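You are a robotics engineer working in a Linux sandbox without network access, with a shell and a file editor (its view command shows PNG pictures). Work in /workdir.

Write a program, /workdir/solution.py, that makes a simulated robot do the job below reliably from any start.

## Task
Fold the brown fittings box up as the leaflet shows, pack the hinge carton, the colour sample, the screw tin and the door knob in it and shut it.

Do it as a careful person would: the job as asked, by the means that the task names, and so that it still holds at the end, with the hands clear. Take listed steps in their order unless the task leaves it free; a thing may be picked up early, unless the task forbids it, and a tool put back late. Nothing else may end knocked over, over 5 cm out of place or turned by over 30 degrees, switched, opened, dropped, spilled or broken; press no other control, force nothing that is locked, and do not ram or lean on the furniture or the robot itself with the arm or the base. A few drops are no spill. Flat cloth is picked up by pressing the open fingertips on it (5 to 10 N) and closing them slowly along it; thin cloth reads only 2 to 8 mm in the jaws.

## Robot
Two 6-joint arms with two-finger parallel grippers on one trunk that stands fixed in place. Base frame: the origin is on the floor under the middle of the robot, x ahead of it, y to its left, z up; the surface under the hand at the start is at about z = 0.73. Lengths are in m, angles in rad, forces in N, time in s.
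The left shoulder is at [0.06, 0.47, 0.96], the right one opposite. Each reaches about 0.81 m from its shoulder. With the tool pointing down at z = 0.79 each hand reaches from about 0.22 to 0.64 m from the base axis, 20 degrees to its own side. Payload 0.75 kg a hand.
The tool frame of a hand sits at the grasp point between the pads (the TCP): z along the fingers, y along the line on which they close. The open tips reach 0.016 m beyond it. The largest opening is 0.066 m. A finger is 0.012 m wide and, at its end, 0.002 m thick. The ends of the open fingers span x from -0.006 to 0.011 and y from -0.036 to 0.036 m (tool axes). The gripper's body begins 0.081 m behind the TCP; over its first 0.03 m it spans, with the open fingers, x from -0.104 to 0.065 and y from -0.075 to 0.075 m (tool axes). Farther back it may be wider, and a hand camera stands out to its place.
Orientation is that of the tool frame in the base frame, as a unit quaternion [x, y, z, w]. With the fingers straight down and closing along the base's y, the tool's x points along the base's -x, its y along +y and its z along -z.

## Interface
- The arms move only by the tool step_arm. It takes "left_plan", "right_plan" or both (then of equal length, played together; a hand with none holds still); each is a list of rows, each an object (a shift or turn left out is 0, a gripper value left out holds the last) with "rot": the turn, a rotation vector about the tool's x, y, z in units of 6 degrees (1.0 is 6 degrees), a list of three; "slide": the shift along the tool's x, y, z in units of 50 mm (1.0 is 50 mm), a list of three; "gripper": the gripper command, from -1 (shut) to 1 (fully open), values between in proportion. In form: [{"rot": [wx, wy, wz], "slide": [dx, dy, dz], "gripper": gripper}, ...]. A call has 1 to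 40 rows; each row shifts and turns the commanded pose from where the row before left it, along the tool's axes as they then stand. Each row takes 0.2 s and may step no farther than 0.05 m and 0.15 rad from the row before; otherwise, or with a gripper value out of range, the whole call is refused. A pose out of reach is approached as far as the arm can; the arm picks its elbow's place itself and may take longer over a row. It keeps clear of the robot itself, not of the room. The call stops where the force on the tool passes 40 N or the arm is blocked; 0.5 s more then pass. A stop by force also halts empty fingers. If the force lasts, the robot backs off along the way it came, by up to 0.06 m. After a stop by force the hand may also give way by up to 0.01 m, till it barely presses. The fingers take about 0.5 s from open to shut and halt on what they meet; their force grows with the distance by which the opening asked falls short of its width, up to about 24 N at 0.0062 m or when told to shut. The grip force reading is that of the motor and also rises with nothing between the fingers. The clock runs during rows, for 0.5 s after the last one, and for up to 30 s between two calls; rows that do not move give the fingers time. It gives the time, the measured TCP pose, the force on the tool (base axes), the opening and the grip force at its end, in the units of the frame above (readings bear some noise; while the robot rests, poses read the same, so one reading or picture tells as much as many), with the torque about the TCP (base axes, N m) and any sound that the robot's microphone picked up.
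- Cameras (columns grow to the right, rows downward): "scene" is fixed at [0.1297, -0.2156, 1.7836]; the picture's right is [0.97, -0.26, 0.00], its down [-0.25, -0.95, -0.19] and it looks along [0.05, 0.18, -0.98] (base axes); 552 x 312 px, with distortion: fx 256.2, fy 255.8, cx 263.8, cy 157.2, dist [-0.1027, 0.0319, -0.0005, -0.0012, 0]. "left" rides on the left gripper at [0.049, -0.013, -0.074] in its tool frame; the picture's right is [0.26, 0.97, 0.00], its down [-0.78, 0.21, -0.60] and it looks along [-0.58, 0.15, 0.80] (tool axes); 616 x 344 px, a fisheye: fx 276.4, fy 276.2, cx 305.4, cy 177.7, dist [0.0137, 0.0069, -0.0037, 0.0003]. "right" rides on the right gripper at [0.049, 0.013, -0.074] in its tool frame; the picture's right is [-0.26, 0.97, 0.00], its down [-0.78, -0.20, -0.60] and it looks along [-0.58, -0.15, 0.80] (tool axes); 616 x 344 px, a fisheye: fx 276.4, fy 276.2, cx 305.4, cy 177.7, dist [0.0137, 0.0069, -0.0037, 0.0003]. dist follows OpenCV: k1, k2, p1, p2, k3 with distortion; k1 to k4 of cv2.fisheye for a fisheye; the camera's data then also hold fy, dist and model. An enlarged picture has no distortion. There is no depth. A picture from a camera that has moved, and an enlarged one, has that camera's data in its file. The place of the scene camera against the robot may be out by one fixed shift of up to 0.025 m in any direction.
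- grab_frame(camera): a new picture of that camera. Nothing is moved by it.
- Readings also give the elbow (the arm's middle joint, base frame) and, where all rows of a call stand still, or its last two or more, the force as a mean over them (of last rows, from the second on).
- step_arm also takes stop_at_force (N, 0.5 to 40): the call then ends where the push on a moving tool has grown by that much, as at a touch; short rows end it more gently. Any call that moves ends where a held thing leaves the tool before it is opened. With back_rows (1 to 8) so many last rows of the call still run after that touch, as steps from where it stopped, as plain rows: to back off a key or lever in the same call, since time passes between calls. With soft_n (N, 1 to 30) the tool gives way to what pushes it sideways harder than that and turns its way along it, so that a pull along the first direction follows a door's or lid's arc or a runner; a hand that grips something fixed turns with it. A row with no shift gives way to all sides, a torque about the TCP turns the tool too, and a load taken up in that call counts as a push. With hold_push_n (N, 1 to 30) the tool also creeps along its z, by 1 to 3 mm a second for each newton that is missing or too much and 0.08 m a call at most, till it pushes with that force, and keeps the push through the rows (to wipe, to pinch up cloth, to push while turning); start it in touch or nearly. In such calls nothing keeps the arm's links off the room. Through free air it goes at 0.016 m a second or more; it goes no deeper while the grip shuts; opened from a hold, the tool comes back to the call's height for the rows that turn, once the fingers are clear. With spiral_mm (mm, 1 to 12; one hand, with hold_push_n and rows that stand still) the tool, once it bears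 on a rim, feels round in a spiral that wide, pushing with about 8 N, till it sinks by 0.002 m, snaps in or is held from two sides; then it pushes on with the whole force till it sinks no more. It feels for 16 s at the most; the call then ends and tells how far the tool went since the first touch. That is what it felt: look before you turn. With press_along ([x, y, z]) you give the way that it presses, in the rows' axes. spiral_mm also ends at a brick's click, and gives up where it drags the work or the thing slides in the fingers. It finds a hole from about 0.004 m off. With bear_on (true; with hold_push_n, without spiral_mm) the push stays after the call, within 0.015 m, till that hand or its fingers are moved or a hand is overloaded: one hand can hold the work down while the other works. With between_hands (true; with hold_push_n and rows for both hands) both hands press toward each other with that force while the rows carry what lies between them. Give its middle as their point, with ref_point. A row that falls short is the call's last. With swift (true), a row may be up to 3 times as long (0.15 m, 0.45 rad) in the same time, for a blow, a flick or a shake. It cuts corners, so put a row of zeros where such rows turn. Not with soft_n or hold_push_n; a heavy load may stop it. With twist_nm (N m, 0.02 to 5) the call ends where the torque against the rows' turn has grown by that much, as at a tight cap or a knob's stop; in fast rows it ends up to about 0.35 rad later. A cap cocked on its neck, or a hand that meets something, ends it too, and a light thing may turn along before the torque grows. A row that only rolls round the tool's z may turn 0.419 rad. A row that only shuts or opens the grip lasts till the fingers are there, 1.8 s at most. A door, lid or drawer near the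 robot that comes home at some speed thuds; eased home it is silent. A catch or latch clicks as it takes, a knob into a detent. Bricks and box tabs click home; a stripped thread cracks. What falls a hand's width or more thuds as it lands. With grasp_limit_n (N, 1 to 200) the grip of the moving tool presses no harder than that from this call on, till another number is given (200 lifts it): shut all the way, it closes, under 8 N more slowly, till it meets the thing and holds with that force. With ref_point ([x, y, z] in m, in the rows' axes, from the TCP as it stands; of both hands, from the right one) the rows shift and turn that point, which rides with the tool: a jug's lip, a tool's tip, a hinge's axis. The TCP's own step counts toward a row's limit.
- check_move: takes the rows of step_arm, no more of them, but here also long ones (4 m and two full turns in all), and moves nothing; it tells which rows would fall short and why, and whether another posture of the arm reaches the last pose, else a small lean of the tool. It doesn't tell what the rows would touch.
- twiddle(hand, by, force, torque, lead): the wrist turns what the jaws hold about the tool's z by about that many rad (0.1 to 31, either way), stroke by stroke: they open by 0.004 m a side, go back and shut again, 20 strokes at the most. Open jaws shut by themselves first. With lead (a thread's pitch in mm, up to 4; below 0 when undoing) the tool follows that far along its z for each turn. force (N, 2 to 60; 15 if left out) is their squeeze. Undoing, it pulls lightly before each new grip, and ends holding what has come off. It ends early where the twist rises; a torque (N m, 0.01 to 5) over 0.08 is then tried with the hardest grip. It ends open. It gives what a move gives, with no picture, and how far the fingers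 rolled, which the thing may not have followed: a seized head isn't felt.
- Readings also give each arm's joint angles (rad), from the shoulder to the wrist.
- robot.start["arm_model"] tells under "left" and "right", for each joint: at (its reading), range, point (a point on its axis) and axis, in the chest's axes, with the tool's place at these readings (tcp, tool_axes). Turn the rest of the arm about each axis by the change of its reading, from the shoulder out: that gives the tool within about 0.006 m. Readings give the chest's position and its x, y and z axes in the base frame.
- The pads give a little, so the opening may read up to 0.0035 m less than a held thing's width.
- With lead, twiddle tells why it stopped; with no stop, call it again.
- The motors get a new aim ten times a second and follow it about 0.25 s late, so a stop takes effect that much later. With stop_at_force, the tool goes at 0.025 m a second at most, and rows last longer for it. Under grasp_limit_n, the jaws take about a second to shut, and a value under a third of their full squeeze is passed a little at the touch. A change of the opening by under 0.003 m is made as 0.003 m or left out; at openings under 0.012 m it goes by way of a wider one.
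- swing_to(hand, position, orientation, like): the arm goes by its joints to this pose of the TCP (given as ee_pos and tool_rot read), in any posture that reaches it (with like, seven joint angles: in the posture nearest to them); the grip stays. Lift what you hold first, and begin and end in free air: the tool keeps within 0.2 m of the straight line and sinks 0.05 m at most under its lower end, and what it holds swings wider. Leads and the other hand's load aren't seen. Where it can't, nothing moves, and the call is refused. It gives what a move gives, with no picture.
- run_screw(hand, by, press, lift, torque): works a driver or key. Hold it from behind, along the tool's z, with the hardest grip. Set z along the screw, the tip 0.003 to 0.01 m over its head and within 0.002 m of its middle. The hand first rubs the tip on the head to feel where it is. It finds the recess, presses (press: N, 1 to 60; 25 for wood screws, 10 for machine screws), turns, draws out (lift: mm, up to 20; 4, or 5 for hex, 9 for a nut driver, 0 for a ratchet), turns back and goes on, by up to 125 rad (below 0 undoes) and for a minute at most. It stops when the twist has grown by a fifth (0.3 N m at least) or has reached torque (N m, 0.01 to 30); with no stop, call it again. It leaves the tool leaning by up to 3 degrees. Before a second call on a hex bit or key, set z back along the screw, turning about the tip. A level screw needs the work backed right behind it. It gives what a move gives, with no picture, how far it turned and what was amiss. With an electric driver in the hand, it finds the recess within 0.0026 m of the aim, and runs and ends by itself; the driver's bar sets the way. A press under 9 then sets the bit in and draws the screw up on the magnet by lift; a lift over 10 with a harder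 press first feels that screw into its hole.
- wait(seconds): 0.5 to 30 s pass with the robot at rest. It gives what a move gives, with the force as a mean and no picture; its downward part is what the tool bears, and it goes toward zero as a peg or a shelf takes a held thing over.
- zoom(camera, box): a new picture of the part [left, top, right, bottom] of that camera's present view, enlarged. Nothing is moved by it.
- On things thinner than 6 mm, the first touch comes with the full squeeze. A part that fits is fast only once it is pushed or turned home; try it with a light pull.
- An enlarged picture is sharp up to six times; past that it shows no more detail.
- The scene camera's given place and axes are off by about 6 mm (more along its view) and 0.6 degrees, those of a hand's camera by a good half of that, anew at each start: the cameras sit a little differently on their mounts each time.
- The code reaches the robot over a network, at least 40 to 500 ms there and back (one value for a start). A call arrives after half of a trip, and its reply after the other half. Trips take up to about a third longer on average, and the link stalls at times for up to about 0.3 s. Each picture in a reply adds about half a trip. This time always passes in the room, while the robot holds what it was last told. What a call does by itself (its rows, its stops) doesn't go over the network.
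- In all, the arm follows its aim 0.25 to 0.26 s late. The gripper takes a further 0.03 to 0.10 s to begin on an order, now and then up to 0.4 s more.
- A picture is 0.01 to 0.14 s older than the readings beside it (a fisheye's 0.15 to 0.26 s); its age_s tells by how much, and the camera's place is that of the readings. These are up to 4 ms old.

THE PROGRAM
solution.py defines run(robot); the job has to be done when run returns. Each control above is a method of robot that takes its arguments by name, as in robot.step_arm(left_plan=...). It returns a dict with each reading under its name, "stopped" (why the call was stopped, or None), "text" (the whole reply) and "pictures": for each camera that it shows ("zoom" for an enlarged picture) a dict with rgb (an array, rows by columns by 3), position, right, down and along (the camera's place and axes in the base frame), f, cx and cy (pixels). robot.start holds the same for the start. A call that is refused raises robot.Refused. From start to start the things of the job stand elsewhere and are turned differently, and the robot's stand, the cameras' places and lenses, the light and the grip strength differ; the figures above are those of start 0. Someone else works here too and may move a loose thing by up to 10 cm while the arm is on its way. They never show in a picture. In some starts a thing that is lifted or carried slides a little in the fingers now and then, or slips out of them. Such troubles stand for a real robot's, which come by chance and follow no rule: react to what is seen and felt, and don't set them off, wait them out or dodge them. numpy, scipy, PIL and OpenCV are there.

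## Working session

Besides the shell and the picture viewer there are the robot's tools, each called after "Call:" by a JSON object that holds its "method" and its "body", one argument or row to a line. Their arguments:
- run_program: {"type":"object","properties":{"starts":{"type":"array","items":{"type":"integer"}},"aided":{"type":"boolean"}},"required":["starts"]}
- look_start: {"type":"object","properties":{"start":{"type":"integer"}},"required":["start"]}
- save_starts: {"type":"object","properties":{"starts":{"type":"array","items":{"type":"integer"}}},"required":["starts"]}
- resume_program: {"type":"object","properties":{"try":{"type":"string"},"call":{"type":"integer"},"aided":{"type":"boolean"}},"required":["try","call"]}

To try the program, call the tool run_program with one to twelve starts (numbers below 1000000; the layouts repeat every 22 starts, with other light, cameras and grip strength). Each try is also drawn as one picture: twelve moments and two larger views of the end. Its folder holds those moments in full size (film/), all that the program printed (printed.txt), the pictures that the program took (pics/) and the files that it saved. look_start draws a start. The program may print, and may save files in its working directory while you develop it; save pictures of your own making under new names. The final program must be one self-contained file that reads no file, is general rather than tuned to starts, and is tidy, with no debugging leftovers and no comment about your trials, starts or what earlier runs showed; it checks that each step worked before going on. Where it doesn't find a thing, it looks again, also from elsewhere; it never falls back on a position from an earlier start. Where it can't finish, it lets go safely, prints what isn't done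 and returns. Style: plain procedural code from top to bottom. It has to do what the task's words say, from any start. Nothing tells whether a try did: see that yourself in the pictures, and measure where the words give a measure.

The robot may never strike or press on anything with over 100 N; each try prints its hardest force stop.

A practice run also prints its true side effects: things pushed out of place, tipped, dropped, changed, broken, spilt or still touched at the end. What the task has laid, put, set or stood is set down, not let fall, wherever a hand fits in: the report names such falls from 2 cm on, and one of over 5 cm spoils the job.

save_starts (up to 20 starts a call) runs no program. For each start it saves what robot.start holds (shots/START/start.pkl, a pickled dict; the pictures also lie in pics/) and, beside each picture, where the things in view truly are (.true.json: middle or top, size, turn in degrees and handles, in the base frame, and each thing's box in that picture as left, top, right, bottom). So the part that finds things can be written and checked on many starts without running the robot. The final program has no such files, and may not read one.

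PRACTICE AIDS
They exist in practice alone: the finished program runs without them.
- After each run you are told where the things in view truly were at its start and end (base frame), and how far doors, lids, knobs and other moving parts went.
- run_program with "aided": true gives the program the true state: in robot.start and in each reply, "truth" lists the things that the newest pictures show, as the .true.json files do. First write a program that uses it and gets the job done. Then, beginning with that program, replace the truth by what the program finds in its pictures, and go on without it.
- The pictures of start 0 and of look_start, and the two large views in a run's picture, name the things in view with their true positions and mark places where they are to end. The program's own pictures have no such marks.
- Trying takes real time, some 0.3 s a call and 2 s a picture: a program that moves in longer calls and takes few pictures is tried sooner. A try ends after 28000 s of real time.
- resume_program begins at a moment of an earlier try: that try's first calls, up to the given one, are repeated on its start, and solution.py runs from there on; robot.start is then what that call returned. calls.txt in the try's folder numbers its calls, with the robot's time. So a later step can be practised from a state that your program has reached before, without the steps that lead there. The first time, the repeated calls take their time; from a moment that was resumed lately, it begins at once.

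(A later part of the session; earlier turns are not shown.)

```bash
cd /workdir && sed -n 1,530p solution.py
```

```text
"""Folds the fittings box, packs the four things into it and shuts it.

Lengths are in millimetres, angles in degrees and forces in newtons; joint angles alone are in radians.
The box's own frame has its origin under the middle of the base panel, u pointing away from the robot,
v toward the front wall and z up. A step that cannot be finished raises RuntimeError.
"""
import contextlib
import itertools
import re
from collections import namedtuple

import cv2
import numpy as np
from scipy.optimize import least_squares
from scipy.spatial.transform import Rotation

HANDS = ("left", "right")
TABLE = 730.0
U, V, UP = np.eye(3)

ROBOT = {}   # the link to the robot and its latest reading
ARM = {}     # for each hand: its calibration and what it was last told
CAMERA = {}  # for each camera: its calibration and how card and table look to it
BOX = {}     # where the box lies, and the angle of each crease
PLACES = {}  # where each of the things to pack was last seen


# ---------------------------------------------------------------- geometry

def sin(angle):
    return np.sin(np.radians(angle))


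def cos(angle):
    return np.cos(np.radians(angle))


def length(vector):
    return np.linalg.norm(vector, axis=-1)


def unit(vector):
    vector = np.asarray(vector, float)
    return vector / (length(vector)[..., None] + 1e-12)


def dot(a, b):
    return (a * b).sum(-1)


def wrapped(angle, period=360):
    return (angle + period / 2) % period - period / 2


def steps(first, last, count):
    """Even steps that lead from first to last."""
    return np.linspace(first, last, count + 1)[1:]


def rotation(vector):
    return cv2.Rodrigues(np.radians(np.asarray(vector, float)))[0]


def rotation_vector(matrix):
    return np.degrees(Rotation.from_matrix(matrix).as_rotvec())


def turn(axis, angle):
    return rotation(unit(axis) * angle)


def frame(z, x):
    """Axes with the given z, and with x as near to the given one as that allows."""
    z = unit(z)
    x = unit(x - dot(x, z) * z)
    return np.column_stack([x, np.cross(z, x), z])


def level(heading):
    return np.array([cos(heading), sin(heading), 0.0])


def heading_of(vector):
    return np.degrees(np.arctan2(vector[1], vector[0]))


# ---------------------------------------------------------------- the box

CARD = 2.6
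SIDES = {1: "far", -1: "near"}
ENDS = {1: "front", -1: "back"}
Panel = namedtuple("Panel", "parent crease outward outline")


def blank_panels():
    """The panels of the flat blank, each after the one that it hangs on."""
    def mirrored(half):
        return np.array(half + [(-u, v) for u, v in half[::-1]])

    panels = {
        "base": Panel(None, None, None, mirrored([(91.5, -86.6), (91.5, 86.6)])),
        "front wall": Panel("base", 86.6 * V, V, mirrored([(92.7, 86.6), (92.7, 137.6)])),
        "wall top": Panel("front wall", 137.6 * V, V, mirrored([(89, 137.6), (89, 144.4)])),
        "inner wall": Panel("wall top", 144.4 * V, V, mirrored(
            [(89, 144.4), (86, 193.5), (66, 193.5), (65, 196.5), (35, 196.5), (34, 193.5)])),
        "back wall": Panel("base", -86.6 * V, -V, mirrored([(91.5, -137.6), (91.5, -86.6)])),
        "lid": Panel("back wall", -137.6 * V, -V, mirrored([(87, -300.6), (87, -137.6)])),
        "flap": Panel("lid", -300.6 * V, -V, mirrored([(70.5, -342), (82, -300.6)])),
    }
    side = np.array([(91.5, -83.3), (142.5, -83.3), (142.5, 83.3), (91.5, 83.3)])
    ears = {1: np.array([(94.5, 83.3), (140.5, 83.3), (140.5, 125), (130.5, 143.5), (94.5, 143.5)]),
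            -1: np.array([(94.5, 83.3), (140.5, 83.3), (140.5, 122), (130.5, 140.5), (94.5, 140.5)])}
    wing = np.array([(87, -143.5), (100, -148), (112, -161), (122, -176), (129.5, -190), (129.5, -276), (87, -293)])
    for s, where in SIDES.items():
        panels[f"{where} side"] = Panel("base", 91.5 * s * U, s * U, side * (s, 1))
        panels[f"{where} wing"] = Panel("lid", 87 * s * U, s * U, wing * (s, 1))
        for e, end in ENDS.items():
            panels[f"{where} {end} ear"] = Panel(f"{where} side", 83.3 * e * V, e * V, ears[e] * (s, e))
    return panels


PANELS = blank_panels()
NAMES = list(PANELS)


def carried_by(name):
    """The panel and all that hang on it."""
    return [name] + [n for child in NAMES if PANELS[child].parent == name for n in carried_by(child)]


def panel_frames(angles):
    """For each panel, the rotation and shift that take it from the flat blank to its folded place."""
    frames = {"base": (np.eye(3), np.zeros(3))}
    for name in NAMES[1:]:
        panel = PANELS[name]
        R, shift = frames[panel.parent]
        fold, pivot = turn(np.cross(panel.outward, UP), angles[name]), panel.crease + UP * CARD / 2
        frames[name] = R @ fold, shift + R @ (pivot - fold @ pivot)
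    return frames


def spot(name, u, v, angles=None, depth=CARD / 2):
    """Where a point of the flat blank has got to, in the box's frame. Depth 0 is the card's outer face."""
    R, shift = panel_frames({**BOX["angles"], **(angles or {})})[name]
    return R @ (u, v, depth) + shift


def angle_of(*creases):
    return sum(BOX["angles"][crease] for crease in creases)


def assume(angles):
    BOX["angles"] = {**BOX["angles"], **angles}


def is_tray():
    """Whether the front wall has been rolled over and stands, which holds the sides and ears square."""
    return angle_of("front wall") > 72 and angle_of("inner wall") > 80


def box_axes(box=BOX):
    v = level(box["heading"])
    return np.column_stack([np.cross(v, UP) * np.sign(v[1]), v, UP])


def from_box(points, box=BOX):
    return box["centre"] + np.asarray(points, float) @ box_axes(box).T


def to_box(points, box=BOX):
    return (points - box["centre"]) @ box_axes(box)


def outlines(box):
    """The outline of each panel in the base frame."""
    frames = panel_frames(box["angles"])
    return [from_box(np.insert(PANELS[name].outline, 2, CARD / 2, axis=1) @ R.T + shift, box)
            for name, (R, shift) in frames.items()]


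# ---------------------------------------------------------------- the arms

UPPER_ARM, FOREARM, WRIST_TO_TCP = 305.94, 300.0, 200.0
ELBOW_BEND = 0.19611
REACH = 580.0
JOINT_RANGE = np.array([[-3.05, 3.05], [-1.815, 1.22], [0.25, 3.1], [-3.05, 3.05], [-1.83, 2.19], [-3.05, 3.05]])
JOINT_GRACE = np.array([0, 0.02, 0.02, 0.02, 0.05, 0.35])  # how far a joint at its stop may fall short of a pose
JOINT_STIFFNESS = np.array([85, 230, 220, 40, 120, 20]) * 1000.0
TIP = np.array([0.0, 0.0, 16.0])
HAND_CORNERS = np.array([(x, y * sign, z) for sign in (1, -1) for x, y, z in (
    (-30, 75, -81), (30, 75, -81), (68, 33, -70), (-120, 24, -85), (-120, 24, -145))])
STAND = np.array([185.0, 0.0, 830.0])  # the upper front edge of the robot's stand
OPEN = 66.0
FULL_GRIP = 200
NO_FORCE = np.zeros(3)

# A pose of the TCP in the base frame, the opening (None keeps it) and the force with which the fingertips press.
Pose = namedtuple("Pose", "p R width force", defaults=(None, NO_FORCE))


def side_of(hand):
    return 1 if hand == "left" else -1


def shoulder(hand):
    return np.array([60.0, 470.0 * side_of(hand), 960.0])


def about_y(angle):
    c, s = np.cos(angle), np.sin(angle)
    return np.array([[c, 0, s], [0, 1, 0], [-s, 0, c]])


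def about_z(angle):
    c, s = np.cos(angle), np.sin(angle)
    return np.array([[c, -s, 0], [s, c, 0], [0, 0, 1]])


def links(hand, q):
    """The axes of the six joints, a point on each, and the pose of the TCP."""
    sign, start = -side_of(hand), shoulder(hand)
    waist = about_z(sign * q[0])
    elbow = start + waist @ about_y(q[1] + ELBOW_BEND)[:, 2] * UPPER_ARM
    forearm = waist @ about_y(q[1] + q[2])
    wrist = elbow + forearm[:, 2] * FOREARM
    rolled = forearm @ about_z(sign * q[3])
    R = rolled @ about_y(q[4]) @ about_z(sign * q[5])
    axes = np.array([sign * UP, waist[:, 1], waist[:, 1], sign * forearm[:, 2], rolled[:, 1], sign * R[:, 2]])
    return axes, np.array([start, start, elbow, wrist, wrist, wrist]), Pose(wrist + R[:, 2] * WRIST_TO_TCP, R)


def forward(hand, q):
    return links(hand, q)[2]


def to_wrist(hand, pose):
    return pose.p - pose.R[:, 2] * WRIST_TO_TCP - shoulder(hand)


def inverse(hand, pose, near=None):
    """Joint angles for a pose: those nearest to the given ones, or else those with the wrist bent downward."""
    sign, wrist = -side_of(hand), to_wrist(hand, pose)
    bend = np.arccos(np.clip((wrist @ wrist - UPPER_ARM ** 2 - FOREARM ** 2) / (2 * UPPER_ARM * FOREARM), -1, 1))
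    lift = np.arctan2(length(wrist[:2]), wrist[2]) - ELBOW_BEND
    lift -= np.arctan2(FOREARM * np.sin(bend), UPPER_ARM + FOREARM * np.cos(bend))
    arm = [sign * np.arctan2(wrist[1], wrist[0]), lift, bend + ELBOW_BEND]
    M = (about_z(sign * arm[0]) @ about_y(arm[1] + arm[2])).T @ pose.R
    both = [np.array(arm + [sign * np.arctan2(f * M[1, 2], f * M[0, 2]), f * np.arccos(np.clip(M[2, 2], -1, 1)),
                            sign * np.arctan2(f * M[2, 1], -f * M[2, 0])]) for f in (1, -1)]
    if near is None:
        return both[0]
    return min((near + wrapped(q - near, 2 * np.pi) for q in both), key=lambda q: np.abs(q - near).sum())


def call(control, **arguments):
    """Works a control of the robot, and notes its readings and the clicks that it heard."""
    reply = getattr(ROBOT["link"], control)(**arguments)
    ROBOT["clicks"] += reply["text"].count("click")
    if "left_ee_pos" in reply:
        ROBOT["reading"] = reply
    return reply


def reading(hand, what):
    return ROBOT["reading"][f"{hand}_{what}"]


def joints(hand):
    return np.array(reading(hand, "joint angles"))[[0, 1, 3, 4, 5, 6]]


def opening(hand):
    return reading(hand, "grip_width") * 1000


def actual(hand):
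    """Where the hand truly is."""
    return forward(hand, joints(hand) + ARM[hand]["offsets"])


def aim(hand):
    """Where the hand was last sent."""
    return ARM[hand]["aim"]


def restart_from_here(hand, width):
    """Takes the hand's present place as its command, as the robot does after a stop."""
    arm = ARM[hand]
    arm.update(command=forward(hand, joints(hand)), aim=actual(hand)._replace(width=width),
               q=joints(hand) + arm["offsets"], trim=np.zeros(6), trend=np.zeros(6))


def motor_command(hand, pose):
    """The pose to ask for so that the soft joints, with their offsets, sag and friction, give the wanted one."""
    arm = ARM[hand]
    wanted = inverse(hand, pose, arm["q"])
    q = np.clip(wanted, *JOINT_RANGE.T)
    if np.any(np.abs(q - wanted) > JOINT_GRACE):
        raise RuntimeError(f"the {hand} arm cannot reach where it has to go")
    change = q - arm["q"]
    arm["trim"] = arm["trim"] * np.exp(-np.abs(change) / 0.1)
    arm["trend"] = np.clip(arm["trend"] + change / 0.002, -1, 1)
    if length(pose.force) > 11 and np.abs(change).max() < 1e-4:
        arm["trend"] = np.zeros(6)
    arm.update(q=q, aim=pose)
    axes, points, _ = links(hand, q)
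    elbow, wrist, palm = length((np.array([points[2], points[3], pose.p - 95 * pose.R[:, 2]]) - points[0])[:, :2])
    load = (0.7 * elbow + 0.6 * wrist + 0.45 * palm) * 0.0098
    friction = np.array([2.5, 3 + 1.75 * load, 6.5, 3.0, 3.3, 2.8]) / 1000
    sag = max(0, load - 4.5) * np.array([0, -3.9, 1.8, 0, -1.7, 0]) / 1000
    strain = np.cross(axes, pose.p + pose.R @ TIP - points) @ pose.force / JOINT_STIFFNESS
    return forward(hand, q - arm["offsets"] + arm["trend"] * friction + sag + strain + arm["trim"])


def row_to(hand, pose):
    """The row of step_arm that brings the hand to the pose."""
    last, wanted = ARM[hand]["command"], motor_command(hand, pose)
    slide, spin = last.R.T @ (wanted.p - last.p), rotation_vector(last.R.T @ wanted.R)
    share = 1 / max(1, length(slide) / 49, length(spin) / 8.5)
    ARM[hand]["command"] = Pose(last.p + last.R @ slide * share, last.R @ rotation(spin * share))
    return {"slide": (slide * share / 50).tolist(), "rot": (spin * share / 6).tolist(),
            "gripper": float(np.clip(2 * pose.width / OPEN - 1, -1, 1))}


def in_rows(first, way, pace, turning, closing):
    """Cuts a way into poses a row apart."""
    poses = []
    for goal in way:
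        goal = goal if goal.width is not None else goal._replace(width=first.width)
        spin = rotation_vector(first.R.T @ goal.R)
        count = max(1, length(goal.p - first.p) / pace, length(spin) / turning,
                    abs(goal.width - first.width) / closing, length(goal.force - first.force) / 6)
        for t in steps(0, 1, int(np.ceil(count - 1e-6))):
            poses.append(Pose(first.p + t * (goal.p - first.p), first.R @ rotation(t * spin),
                              first.width + t * (goal.width - first.width),
                              first.force + t * (goal.force - first.force)))
        first = goal
    for i in range(len(poses) - 2, -1, -1):
        if abs(poses[i].width - poses[i + 1].width) < 3.2:  # the gripper ignores smaller changes
            poses[i] = poses[i]._replace(width=poses[i + 1].width)
    return poses


def plans_for(rows, first, last):
    return {f"{hand}_plan": [row_to(hand, poses[min(i, len(poses) - 1)]) for i in range(first, last)]
            for hand, poses in rows.items()}


def move(ways, pace=35, turning=8, closing=30, still=0, carrying=False, **options):
    """Takes each hand through its poses, by at most so many millimetres and degrees a row.

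    It goes on when card that is being folded leaves the fingers, but not when a carried thing does.
    """
    rows = {hand: in_rows(aim(hand), way, pace, turning, closing) for hand, way in ways.items()}
    count, done = max(map(len, rows.values())) + still, 0
    while done < count:
        before = {hand: dict(ARM[hand]) for hand in HANDS}
        try:
            reply = call("step_arm", **plans_for(rows, done, min(count, done + 40)), **options)
        except (RuntimeError, ROBOT["link"].Refused) as refusal:
            ARM.update(before)
            raise RuntimeError(refusal) from None
        if reply["stopped"]:
            for hand in HANDS:
                rows.setdefault(hand, [aim(hand)])
                restart_from_here(hand, aim(hand).width)
            row = re.search(r"row (\d+)", reply["stopped"])
            if carrying or "left the tool" not in reply["stopped"] or not row:
                raise RuntimeError(f"a move was stopped: {reply['stopped']}")
            done += int(row.group(1)) - 1
        elif short := re.findall(r"(left|right) hand out of reach.*?row (\d+)", reply["text"]):
            ARM.update(before)
            plans_for(rows, done, done + int(short[0][1]))  # a row that falls short is the last to be played
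            for hand, _ in short:
                restart_from_here(hand, aim(hand).width)
            raise RuntimeError("an arm fell short of where it had to go")
        else:
            done += 40


def settle(hand):
    """Works off the error with which a free hand has come to rest."""
    arm = ARM[hand]
    for _ in range(3):
        error = actual(hand).p - aim(hand).p
        if length(error[:2]) < 1.3 and abs(error[2]) < 2.6:
            return
        lag = arm["q"] - arm["offsets"] - joints(hand)
        behind = lag * arm["trend"] >= 0
        arm["trim"] = arm["trim"] + lag * behind
        arm["trend"] = np.where(~behind & (np.abs(lag) > 0.002), np.sign(lag), arm["trend"])
        move({hand: [aim(hand)]})


def wait(seconds):
    call("wait", seconds=seconds)


def grip(hand, width, closing=10, still=2, **options):
    """Opens or shuts the jaws where they are and tells how wide they stand."""
    move({hand: [aim(hand)._replace(width=width)]}, closing=closing, still=still, **options)
    return opening(hand)


# ---------------------------------------------------------------- poses and ways

def end_of(hand):
    """1 for the hand at the front of the box, -1 for the hand at its lid."""
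    return side_of(hand) * int(np.sign(sin(BOX["heading"])))


def hand_at(end):
    return next(hand for hand in HANDS if end_of(hand) == end)


def other(hand):
    return HANDS[hand == "left"]


def pointing(z, x):
    """The orientation with these tool axes, given in the box's frame."""
    return frame(box_axes() @ z, box_axes() @ x)


def spun(R, axis, angle):
    """The orientation turned about an axis of the box's frame."""
    return turn(box_axes() @ axis, angle * np.linalg.det(box_axes())) @ R


def upright(hand, pitch, roll=0):
    """Jaws that close along u. The wrist leans to the hand's own end by pitch and away from the robot by roll."""
    end = end_of(hand)
    return spun(pointing(-UP * cos(pitch) - end * V * sin(pitch), end * V), V, roll)


def across(tilt, pitch=0):
    """Jaws that close along v. The wrist leans to the front by tilt and toward the robot by pitch."""
    return spun(pointing(U * sin(pitch) - UP * cos(pitch), -U), U, -tilt)


def natural(hand, point):
    """Straight down over a point, with the wrist untwisted."""
    return frame(-UP, shoulder(hand) - point)


def at(point, R, part=TIP, width=None, force=NO_FORCE):
    """The pose that has a part of the tool at a point. Point and force are in the box's frame."""
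    return Pose(from_box(point) - R @ part, R, width, box_axes() @ force)


def fingertip(R, toward, width):
    """The tip of the finger that lies in the given direction of the box's frame."""
    return TIP + (0, np.sign(R[:, 1] @ box_axes() @ toward) * width / 2, 0)


def lowest_corner(R):
    """From the middle of a fingertip to the corner that touches a level surface first."""
    return np.array([-6 * np.sign(R[2, 0]), 0, 0])


def whereabouts(hand, part=TIP):
    """Where a part of the tool truly is, in the box's frame."""
    return to_box(actual(hand).p + actual(hand).R @ part)


def above(pose, rise):
    return Pose(pose.p + rise * UP, pose.R, pose.width)


def backed(pose, distance):
    return Pose(pose.p - distance * pose.R[:, 2], pose.R, pose.width)


def pressing(pose, force):
    return pose._replace(force=box_axes() @ force)


def within_reach(hand, pose):
    """The pose, leaned about the fingertips as far as the arm needs to reach it."""
    tip, R = pose.p + pose.R @ TIP, pose.R
    for _ in range(3):
        wrist = to_wrist(hand, Pose(tip - R @ TIP, R))
        R = turn(np.cross(wrist, UP), np.degrees(max(0, length(wrist) - REACH) / 216)) @ R
    return pose._replace(p=tip - R @ TIP, R=R)


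def clearance(pose):
    """The height of the hand's lowest part above the table."""
    return (np.vstack([HAND_CORNERS, TIP]) @ pose.R[2]).min() + pose.p[2] - TABLE


def raised(hand, pose, height):
    """The pose with all of the hand at least so high above the table."""
    return within_reach(hand, above(pose, max(0, height - clearance(pose))))


def route(hand, goal, height=110):
    """The way up to a free height, across with the wrist going straight and turning evenly, and on to the goal."""
    first, last = raised(hand, aim(hand), height), raised(hand, goal, height)
    q0, q1 = inverse(hand, first, ARM[hand]["q"]), inverse(hand, last)
    count = int(max(length((q1 - q0)[3:]) / 0.13, length(last.p - first.p) / 30)) + 1
    way = [first]
    for t in steps(0, 1, count):
        q = q0 + t * (q1 - q0)
        wrist = (1 - t) * to_wrist(hand, first) + t * to_wrist(hand, last)
        for _ in range(3):
            wrist = wrist * min(1, REACH / length(wrist))
            q[:3] = inverse(hand, Pose(shoulder(hand) + wrist + WRIST_TO_TCP * UP, np.eye(3)))[:3]
            pose = forward(hand, q)
            wrist = wrist + UP * 0.8 * ((1 - t) * clearance(first) + t * clearance(last) - clearance(pose))
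        way.append(pose._replace(width=goal.width))
    return way[:-1] + [last, goal]


def awkwardness(hand, pose):
    """Grows from 0 as a pose nears the end of the arm's reach, a joint's stop or the robot's own stand."""
    q = inverse(hand, pose)
    body = HAND_CORNERS @ pose.R.T + pose.p
    stand = np.maximum(body[:, 0] - STAND[0], body[:, 2] - STAND[2] - 25).min()
    return (max(0, length(to_wrist(hand, pose)) - REACH) / 5 + max(0, -stand) / 10
            + 10 * (max(0, abs(q[5]) - 2.7) + max(0, q[1] - 1.1) + max(0, 0.45 - q[4]) + max(0, q[4] - 2.0)))


# ---------------------------------------------------------------- pictures

def project(picture, points):
    """The pixels at which points of the base frame appear."""
    x, y, z = np.moveaxis((points - picture["position"]) @ picture["axes"], -1, 0)
    k = picture["dist"]
    if picture["model"] == "fisheye":
```

Call:
{"method": "run_program", "body": {
  "starts": [198,199,200,201,202,203,204,205,206,207,208,209]
}}

```text
start 198: the program ran to its end; ended at 1386 s after 579 calls; force stops 0; side effects: none; picture: runs/100_start198/film.png
truly, at the start (base frame, m): brown fittings box middle [0.362, 0.109, 0.731], turned 170.0 degrees; hinge carton middle [0.382, -0.343, 0.741], turned -161.0 degrees; brown fittings box inside top [0.362, 0.107, 0.733], turned 170.0 degrees; colour sample middle [0.26, -0.364, 0.739], turned -144.0 degrees; screw tin middle [0.542, 0.311, 0.74], turned -99.0 degrees; door knob middle [0.316, 0.372, 0.741], turned 147.0 degrees; brown fittings box front wall middle [0.381, 0.22, 0.731], turned to -0.0 degrees (shut 90.0, open 0.0); brown fittings box wall top middle [0.386, 0.248, 0.731], turned to -0.0 degrees (shut 90.0, open 0.0);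 brown fittings box inner wall middle [0.391, 0.276, 0.731], turned to -0.0 degrees (shut 90.0, open 0.0); brown fittings box right front ear middle [0.266, 0.239, 0.731], turned to -0.0 degrees (shut 90.0, open 0.0); brown fittings box left front ear middle [0.497, 0.2, 0.731], turned to -0.0 degrees (shut 90.0, open 0.0); brown fittings box right side middle [0.247, 0.129, 0.731], turned to 0.0 degrees (shut 90.0, open 0.0); brown fittings box left side middle [0.478, 0.089, 0.731], turned to 0.0 degrees (shut 90.0, open 0.0); brown fittings box lid middle [0.326, -0.107, 0.731], turned to 0.0 degrees (shut 90.0, open 0.0); brown fittings box left lid wing middle [0.431, -0.128, 0.731], turned to 0.0 degrees (shut 90.0, open 0.0); brown fittings box lid flap middle [0.309, -0.208, 0.731], turned to 0.0 degrees (shut 90.0, open 0.0)
truly, at the end (base frame, m): brown fittings box middle [0.393, 0.051, 0.731], turned -177.0 degrees; brown fittings box wall top middle [0.389, 0.135, 0.783], turned to 84.5 degrees (shut 90.0, open 0.0); brown fittings box back wall middle [0.397, -0.036, 0.757], turned to 87.7 degrees (shut 90.0, open 0.0); brown fittings box front wall middle [0.388, 0.138, 0.757], turned to 89.5 degrees (shut 90.0, open 0.0); brown fittings box inner wall middle [0.389, 0.131, 0.758], turned to 94.6 degrees (shut 90.0, open 0.0); brown fittings box lid flap middle [0.389, 0.127, 0.755], turned to 85.2 degrees (shut 90.0, open 0.0); brown fittings box lid middle [0.393, 0.044, 0.779], turned to 94.6 degrees (shut 90.0, open 0.0); brown fittings box right lid wing middle [0.309, 0.043, 0.759], turned to 98.7 degrees (shut 90.0, open 0.0); brown fittings box right side middle [0.301, 0.047, 0.757], turned to 89.8 degrees (shut 90.0, open 0.0); brown fittings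 box left lid wing middle [0.476, 0.051, 0.759], turned to 99.5 degrees (shut 90.0, open 0.0); brown fittings box left side middle [0.484, 0.056, 0.757], turned to 90.9 degrees (shut 90.0, open 0.0); leaflet middle [0.672, -0.016, 0.863], turned -84.0 degrees; concealed hinge middle [0.396, -0.565, 0.752], turned -90.0 degrees; hinge holder middle [0.333, -0.565, 0.742], turned -90.0 degrees; concealed hinge middle [0.276, -0.565, 0.752], turned -90.0 degrees
truly, parts that move: brown fittings box front wall turns from 90 (shut) to 0 (open) degrees: -0 at the start, -0 to 90.5 on the way, 89.5 at the end; brown fittings box wall top turns from 90 (shut) to 0 (open) degrees: -0 at the start, -0.1 to 97.9 on the way, 84.5 at the end; brown fittings box inner wall turns from 90 (shut) to 0 (open) degrees: -0 at the start, -0.1 to 110.8 on the way, 94.6 at the end; brown fittings box right front ear turns from 90 (shut) to 0 (open) degrees: -0 at the start, -43.7 to 150.1 on the way, 89.6 at the end; brown fittings box left front ear turns from 90 (shut) to 0 (open) degrees: -0 at the start, -52.1 to 150.4 on the way, 89.6 at the end; brown fittings box right side turns from 90 (shut) to 0 (open) degrees: 0 at the start, 0 to 150.6 on the way, 89.8 at the end; brown fittings box left side turns from 90 (shut) to 0 (open) degrees: 0 at the start, 0 to 152.5 on the way, 90.9 at the end; brown fittings box lid turns from 90 (shut) to 0 (open) degrees: 0 at the start, -10.1 to 94.6 on the way, 94.6 at the end

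start 199: the program ran to its end; ended at 1298 s after 562 calls; force stops 0; side effects: none; picture: runs/100_start199/film.png
truly, at the start (base frame, m): brown fittings box middle [0.42, -0.142, 0.731], turned -6.0 degrees; hinge carton middle [0.345, -0.581, 0.741], turned 133.0 degrees; brown fittings box inside top [0.42, -0.14, 0.733], turned -6.0 degrees; colour sample middle [0.445, -0.437, 0.739], turned -20.0 degrees; screw tin middle [0.317, 0.332, 0.74], turned -97.0 degrees; door knob middle [0.521, 0.244, 0.741], turned -120.0 degrees; brown fittings box left back ear middle [0.315, -0.019, 0.731], turned to 0.0 degrees (shut 90.0, open 0.0); brown fittings box left lid wing middle [0.336, 0.09, 0.731], turned to 0.0 degrees (shut 90.0, open 0.0); brown fittings box back wall middle [0.431, -0.03, 0.731], turned to -0.0 degrees (shut 90.0, open 0.0); brown fittings box lid middle [0.442, 0.076, 0.731], turned to 0.0 degrees (shut 90.0, open 0.0); brown fittings box wall top middle [0.406, -0.283, 0.731], turned to -0.0 degrees (shut 90.0, open 0.0); brown fittings box inner wall middle [0.403, -0.311, 0.731], turned to -0.0 degrees (shut 90.0, open 0.0); brown fittings box front wall middle [0.409, -0.254, 0.731], turned to -0.0 degrees (shut 90.0, open 0.0); brown fittings box left front ear middle [0.292, -0.242, 0.731], turned to -0.0 degrees (shut 90.0, open 0.0); brown fittings box left side middle [0.303, -0.13, 0.731], turned to 0.0 degrees (shut 90.0, open 0.0); brown fittings box lid flap middle [0.453, 0.178, 0.731], turned to 0.0 degrees (shut 90.0, open 0.0)
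truly, at the end (base frame, m): brown fittings box middle [0.393, -0.05, 0.731], turned -2.0 degrees; brown fittings box inside top [0.393, -0.048, 0.733], turned -2.0 degrees; brown fittings box wall top middle [0.39, -0.133, 0.783], turned to 86.4 degrees (shut 90.0, open 0.0); brown fittings box front wall middle [0.39, -0.136, 0.757], turned to 89.4 degrees (shut 90.0, open 0.0); brown fittings box back wall middle [0.396, 0.038, 0.757], turned to 87.7 degrees (shut 90.0, open 0.0); brown fittings box inner wall middle [0.39, -0.129, 0.758], turned to 92.7 degrees (shut 90.0, open 0.0); brown fittings box left back ear middle [0.333, 0.036, 0.757], turned to 89.5 degrees (shut 90.0, open 0.0); brown fittings box lid flap middle [0.39, -0.125, 0.755], turned to 85.2 degrees (shut 90.0, open 0.0); brown fittings box lid middle [0.393, -0.043, 0.779], turned to 94.6 degrees (shut 90.0, open 0.0); brown fittings box left lid wing middle [0.308, -0.042, 0.759], turned to 97.1 degrees (shut 90.0, open 0.0); brown fittings box left side middle [0.301, -0.047, 0.757], turned to 89.9 degrees (shut 90.0, open 0.0); brown fittings box right lid wing middle [0.477, -0.048, 0.759], turned to 97.8 degrees (shut 90.0, open 0.0); brown fittings box right side middle [0.484, -0.053, 0.757], turned to 89.9 degrees (shut 90.0, open 0.0); leaflet middle [0.713, -0.088, 0.863], turned -99.0 degrees
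truly, parts that move: brown fittings box left back ear turns from 90 (shut) to 0 (open) degrees: 0 at the start, -35 to 149.7 on the way, 89.5 at the end; brown fittings box left lid wing turns from 90 (shut) to 0 (open) degrees: 0 at the start, -0.1 to 166.2 on the way, 97.1 at the end; brown fittings box back wall turns from 90 (shut) to 0 (open) degrees: -0 at the start, -1.7 to 90.5 on the way, 87.7 at the end; brown fittings box lid turns from 90 (shut) to 0 (open) degrees: 0 at the start, -12 to 94.6 on the way, 94.6 at the end; brown fittings box wall top turns from 90 (shut) to 0 (open) degrees: -0 at the start, -0 to 97.3 on the way, 86.4 at the end; brown fittings box inner wall turns from 90 (shut) to 0 (open) degrees: -0 at the start, -0 to 108.5 on the way, 92.7 at the end; brown fittings box front wall turns from 90 (shut) to 0 (open) degrees: -0 at the start, -0 to 90.5 on the way, 89.4 at the end; brown fittings box left front ear turns from 90 (shut) to 0 (open) degrees: -0 at the start, -35.1 to 149.8 on the way, 89.6 at the end

start 200: the program ran to its end; ended at 1324 s after 528 calls; force stops 0; side effects: none; picture: runs/100_start200/film.png
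truly, at the start (base frame, m): brown fittings box middle [0.396, 0.153, 0.731], turned 159.0 degrees; hinge carton middle [0.458, -0.387, 0.741], turned 179.0 degrees; brown fittings box inside top [0.396, 0.151, 0.733], turned 159.0 degrees; colour sample middle [0.334, -0.338, 0.739], turned 41.0 degrees; screw tin middle [0.65, 0.398, 0.74], turned -29.0 degrees; door knob middle [0.387, 0.433, 0.741], turned -147.0 degrees; brown fittings box lid middle [0.318, -0.052, 0.731], turned to 0.0 degrees (shut 90.0, open 0.0); brown fittings box right lid wing middle [0.217, -0.017, 0.731], turned to 0.0 degrees (shut 90.0, open 0.0); brown fittings box lid flap middle [0.281, -0.147, 0.731], turned to 0.0 degrees (shut 90.0, open 0.0); brown fittings box back wall middle [0.356, 0.048, 0.731], turned to -0.0 degrees (shut 90.0, open 0.0); brown fittings box right side middle [0.287, 0.195, 0.731], turned to 0.0 degrees (shut 90.0, open 0.0); brown fittings box left lid wing middle [0.416, -0.093, 0.731], turned to 0.0 degrees (shut 90.0, open 0.0); brown fittings box right front ear middle [0.328, 0.3, 0.731], turned to -0.0 degrees (shut 90.0, open 0.0); brown fittings box right back ear middle [0.247, 0.091, 0.731], turned to 0.0 degrees (shut 90.0, open 0.0); brown fittings box front wall middle [0.437, 0.258, 0.731], turned to -0.0 degrees (shut 90.0, open 0.0); brown fittings box wall top middle [0.447, 0.285, 0.731], turned to -0.0 degrees (shut 90.0, open 0.0)
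truly, at the end (base frame, m): brown fittings box middle [0.392, 0.063, 0.731], turned -177.0 degrees; brown fittings box wall top middle [0.387, 0.146, 0.783], turned to 86.6 degrees (shut 90.0, open 0.0); brown fittings box front wall middle [0.387, 0.149, 0.757], turned to 89.5 degrees (shut 90.0, open 0.0); brown fittings box back wall middle [0.397, -0.025, 0.757], turned to 87.7 degrees (shut 90.0, open 0.0); brown fittings box inner wall middle [0.387, 0.142, 0.758], turned to 92.6 degrees (shut 90.0, open 0.0); brown fittings box right back ear middle [0.334, -0.024, 0.757], turned to 89.5 degrees (shut 90.0, open 0.0); brown fittings box lid middle [0.392, 0.055, 0.779], turned to 94.6 degrees (shut 90.0, open 0.0); brown fittings box right lid wing middle [0.308, 0.053, 0.759], turned to 96.9 degrees (shut 90.0, open 0.0); brown fittings box right side middle [0.3, 0.057, 0.757], turned to 89.9 degrees (shut 90.0, open 0.0); brown fittings box left lid wing middle [0.476, 0.063, 0.759], turned to 97.9 degrees (shut 90.0, open 0.0); brown fittings box left side middle [0.483, 0.068, 0.757], turned to 91.2 degrees (shut 90.0, open 0.0); concealed hinge middle [0.325, -0.515, 0.752], turned -90.0 degrees; concealed hinge middle [0.445, -0.515, 0.752], turned -90.0 degrees; hinge holder middle [0.383, -0.515, 0.742], turned -90.0 degrees; leaflet middle [0.696, 0.126, 0.863], turned -99.0 degrees
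truly, parts that move: brown fittings box lid turns from 90 (shut) to 0 (open) degrees: 0 at the start, -10.6 to 94.6 on the way, 94.6 at the end; brown fittings box right lid wing turns from 90 (shut) to 0 (open) degrees: 0 at the start, -0.5 to 162.6 on the way, 96.9 at the end; brown fittings box lid flap turns from 90 (shut) to 0 (open) degrees: 0 at the start, -19.6 to 112.6 on the way, 85.2 at the end; brown fittings box back wall turns from 90 (shut) to 0 (open) degrees: -0 at the start, -1.1 to 90.5 on the way, 87.7 at the end; brown fittings box right side turns from 90 (shut) to 0 (open) degrees: 0 at the start, 0 to 151 on the way, 89.9 at the end; brown fittings box left lid wing turns from 90 (shut) to 0 (open) degrees: 0 at the start, 0 to 165.8 on the way, 97.9 at the end; brown fittings box right front ear turns from 90 (shut) to 0 (open) degrees: -0 at the start, -45.1 to 150 on the way, 89.6 at the end; brown fittings box right back ear turns from 90 (shut) to 0 (open) degrees: 0 at the start, -45.1 to 149.9 on the way, 89.5 at the end

start 201: the program ran to its end; ended at 1316 s after 566 calls; force stops 0; side effects: none; picture: runs/100_start201/film.png
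truly, at the start (base frame, m): brown fittings box middle [0.47, 0.04, 0.731], turned 168.0 degrees; hinge carton middle [0.51, -0.357, 0.741], turned 154.0 degrees; brown fittings box inside top [0.469, 0.038, 0.733], turned 168.0 degrees; colour sample middle [0.391, -0.453, 0.739], turned -120.0 degrees; screw tin middle [0.437, 0.325, 0.74], turned -175.0 degrees; door knob middle [0.538, 0.379, 0.741], turned -131.0 degrees; brown fittings box lid middle [0.423, -0.174, 0.731], turned to 0.0 degrees (shut 90.0, open 0.0); brown fittings box right lid wing middle [0.318, -0.155, 0.731], turned to 0.0 degrees (shut 90.0, open 0.0); brown fittings box lid flap middle [0.401, -0.275, 0.731], turned to 0.0 degrees (shut 90.0, open 0.0); brown fittings box back wall middle [0.446, -0.07, 0.731], turned to -0.0 degrees (shut 90.0, open 0.0); brown fittings box left lid wing middle [0.526, -0.201, 0.731], turned to 0.0 degrees (shut 90.0, open 0.0); brown fittings box right back ear middle [0.332, -0.044, 0.731], turned to 0.0 degrees (shut 90.0, open 0.0); brown fittings box right front ear middle [0.379, 0.175, 0.731], turned to -0.0 degrees (shut 90.0, open 0.0); brown fittings box right side middle [0.355, 0.065, 0.731], turned to 0.0 degrees (shut 90.0, open 0.0); brown fittings box left back ear middle [0.56, -0.094, 0.731], turned to 0.0 degrees (shut 90.0, open 0.0); brown fittings box front wall middle [0.494, 0.149, 0.731], turned to -0.0 degrees (shut 90.0, open 0.0)
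truly, at the end (base frame, m): brown fittings box middle [0.401, 0.056, 0.731], turned -177.0 degrees; brown fittings box inside top [0.401, 0.054, 0.733], turned -177.0 degrees; brown fittings box wall top middle [0.397, 0.139, 0.783], turned to 85.9 degrees (shut 90.0, open 0.0); brown fittings box front wall middle [0.397, 0.142, 0.757], turned to 89.5 degrees (shut 90.0, open 0.0); brown fittings box back wall middle [0.405, -0.032, 0.757], turned to 87.7 degrees (shut 90.0, open 0.0); brown fittings box inner wall middle [0.397, 0.135, 0.758], turned to 93.2 degrees (shut 90.0, open 0.0); brown fittings box lid flap middle [0.398, 0.131, 0.755], turned to 85.2 degrees (shut 90.0, open 0.0); brown fittings box lid middle [0.402, 0.049, 0.779], turned to 94.5 degrees (shut 90.0, open 0.0); brown fittings box right lid wing middle [0.316, 0.047, 0.759], turned to 92.8 degrees (shut 90.0, open 0.0); brown fittings box right side middle [0.31, 0.051, 0.757], turned to 90.1 degrees (shut 90.0, open 0.0); brown fittings box left lid wing middle [0.486, 0.055, 0.76], turned to 97.2 degrees (shut 90.0, open 0.0); brown fittings box left side middle [0.492, 0.06, 0.757], turned to 91.2 degrees (shut 90.0, open 0.0); leaflet middle [0.822, -0.137, 0.863], turned -104.0 degrees
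truly, parts that move: brown fittings box lid turns from 90 (shut) to 0 (open) degrees: 0 at the start, -11.3 to 94.5 on the way, 94.5 at the end; brown fittings box right lid wing turns from 90 (shut) to 0 (open) degrees: 0 at the start, -0.4 to 158.1 on the way, 92.8 at the end; brown fittings box lid flap turns from 90 (shut) to 0 (open) degrees: 0 at the start, -25.3 to 110.7 on the way, 85.2 at the end; brown fittings box back wall turns from 90 (shut) to 0 (open) degrees: -0 at the start, -1.9 to 90.5 on the way, 87.7 at the end; brown fittings box left lid wing turns from 90 (shut) to 0 (open) degrees: 0 at the start, 0 to 163.1 on the way, 97.2 at the end; brown fittings box right back ear turns from 90 (shut) to 0 (open) degrees: 0 at the start, -55 to 150.5 on the way, 89.5 at the end; brown fittings box right front ear turns from 90 (shut) to 0 (open) degrees: -0 at the start, -55 to 150.3 on the way, 89.6 at the end; brown fittings box right side turns from 90 (shut) to 0 (open) degrees: 0 at the start, -0.1 to 153.7 on the way, 90.1 at the end

start 202: the program ran to its end; ended at 1203 s after 576 calls; force stops 0; side effects: none; picture: runs/100_start202/film.png
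truly, at the start (base frame, m): brown fittings box middle [0.417, 0.049, 0.731], turned -176.0 degrees; hinge carton middle [0.487, -0.324, 0.741], turned 168.0 degrees; brown fittings box inside top [0.417, 0.047, 0.733], turned -176.0 degrees; colour sample middle [0.584, -0.453, 0.739], turned 93.0 degrees; screw tin middle [0.569, 0.416, 0.74], turned -51.0 degrees; door knob middle [0.439, 0.391, 0.741], turned 81.0 degrees; brown fittings box lid middle [0.433, -0.17, 0.731], turned to 0.0 degrees (shut 90.0, open 0.0); brown fittings box right lid wing middle [0.326, -0.181, 0.731], turned to 0.0 degrees (shut 90.0, open 0.0); brown fittings box back wall middle [0.425, -0.063, 0.731], turned to -0.0 degrees (shut 90.0, open 0.0); brown fittings box right back ear middle [0.308, -0.071, 0.731], turned to 0.0 degrees (shut 90.0, open 0.0); brown fittings box lid flap middle [0.44, -0.272, 0.731], turned to -0.0 degrees (shut 90.0, open 0.0); brown fittings box left lid wing middle [0.539, -0.165, 0.731], turned to 0.0 degrees (shut 90.0, open 0.0); brown fittings box left back ear middle [0.542, -0.054, 0.731], turned to 0.0 degrees (shut 90.0, open 0.0); brown fittings box right front ear middle [0.292, 0.153, 0.732], turned to 0.0 degrees (shut 90.0, open 0.0); brown fittings box front wall middle [0.409, 0.161, 0.731], turned to 0.0 degrees (shut 90.0, open 0.0); brown fittings box right side middle [0.3, 0.041, 0.731], turned to -0.0 degrees (shut 90.0, open 0.0)
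truly, at the end (base frame, m): brown fittings box middle [0.395, 0.04, 0.731], turned -177.0 degrees; brown fittings box inside top [0.395, 0.038, 0.733], turned -177.0 degrees; brown fittings box wall top middle [0.391, 0.124, 0.783], turned to 86.8 degrees (shut 90.0, open 0.0); brown fittings box front wall middle [0.391, 0.127, 0.757], turned to 89.5 degrees (shut 90.0, open 0.0); brown fittings box back wall middle [0.399, -0.047, 0.757], turned to 87.7 degrees (shut 90.0, open 0.0); brown fittings box inner wall middle [0.391, 0.12, 0.758], turned to 92.4 degrees (shut 90.0, open 0.0); brown fittings box right front ear middle [0.329, 0.121, 0.757], turned to 89.6 degrees (shut 90.0, open 0.0); brown fittings box lid flap middle [0.391, 0.115, 0.755], turned to 85.1 degrees (shut 90.0, open 0.0); brown fittings box lid middle [0.395, 0.033, 0.779], turned to 94.6 degrees (shut 90.0, open 0.0); brown fittings box right lid wing middle [0.309, 0.032, 0.759], turned to 92.3 degrees (shut 90.0, open 0.0); brown fittings box right side middle [0.304, 0.036, 0.757], turned to 90.0 degrees (shut 90.0, open 0.0); brown fittings box left lid wing middle [0.48, 0.04, 0.759], turned to 95.8 degrees (shut 90.0, open 0.0); brown fittings box left side middle [0.486, 0.044, 0.757], turned to 91.0 degrees (shut 90.0, open 0.0); concealed hinge middle [0.425, -0.565, 0.752], turned -90.0 degrees; hinge holder middle [0.483, -0.565, 0.742], turned -90.0 degrees; concealed hinge middle [0.545, -0.565, 0.752], turned -90.0 degrees
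truly, parts that move: brown fittings box lid turns from 90 (shut) to 0 (open) degrees: 0 at the start, -7.9 to 94.6 on the way, 94.6 at the end; brown fittings box right lid wing turns from 90 (shut) to 0 (open) degrees: 0 at the start, -0.2 to 160.5 on the way, 92.3 at the end; brown fittings box back wall turns from 90 (shut) to 0 (open) degrees: -0 at the start, -2.3 to 90.5 on the way, 87.7 at the end; brown fittings box right back ear turns from 90 (shut) to 0 (open) degrees: 0 at the start, -60.3 to 150.1 on the way, 89.5 at the end; brown fittings box lid flap turns from 90 (shut) to 0 (open) degrees: -0 at the start, -20.6 to 116 on the way, 85.1 at the end; brown fittings box left lid wing turns from 90 (shut) to 0 (open) degrees: 0 at the start, 0 to 162.2 on the way, 95.8 at the end; brown fittings box left back ear turns from 90 (shut) to 0 (open) degrees: 0 at the start, -71.9 to 151.9 on the way, 89.5 at the end; brown fittings box right front ear turns from 90 (shut) to 0 (open) degrees: 0 at the start, -60.4 to 149.5 on the way, 89.6 at the end

start 203: the program ran to its end; ended at 1294 s after 551 calls; force stops 0; side effects: none; picture: runs/100_start203/film.png
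truly, at the start (base frame, m): brown fittings box middle [0.461, -0.015, 0.731], turned -171.0 degrees; hinge carton middle [0.297, -0.492, 0.741], turned -133.0 degrees; brown fittings box inside top [0.461, -0.017, 0.733], turned -171.0 degrees; colour sample middle [0.281, -0.374, 0.739], turned -27.0 degrees; screw tin middle [0.584, 0.226, 0.74], turned -128.0 degrees; door knob middle [0.354, 0.304, 0.741], turned 78.0 degrees; brown fittings box right back ear middle [0.364, -0.144, 0.731], turned to 0.0 degrees (shut 90.0, open 0.0); brown fittings box right lid wing middle [0.392, -0.252, 0.731], turned to 0.0 degrees (shut 90.0, open 0.0); brown fittings box back wall middle [0.479, -0.126, 0.731], turned to -0.0 degrees (shut 90.0, open 0.0); brown fittings box right front ear middle [0.327, 0.077, 0.731], turned to -0.0 degrees (shut 90.0, open 0.0); brown fittings box lid middle [0.497, -0.231, 0.731], turned to 0.0 degrees (shut 90.0, open 0.0); brown fittings box right side middle [0.345, -0.034, 0.731], turned to 0.0 degrees (shut 90.0, open 0.0); brown fittings box inner wall middle [0.433, 0.152, 0.731], turned to -0.0 degrees (shut 90.0, open 0.0); brown fittings box wall top middle [0.438, 0.124, 0.731], turned to -0.0 degrees (shut 90.0, open 0.0); brown fittings box front wall middle [0.443, 0.096, 0.731], turned to -0.0 degrees (shut 90.0, open 0.0); brown fittings box lid flap middle [0.514, -0.332, 0.731], turned to 0.0 degrees (shut 90.0, open 0.0)
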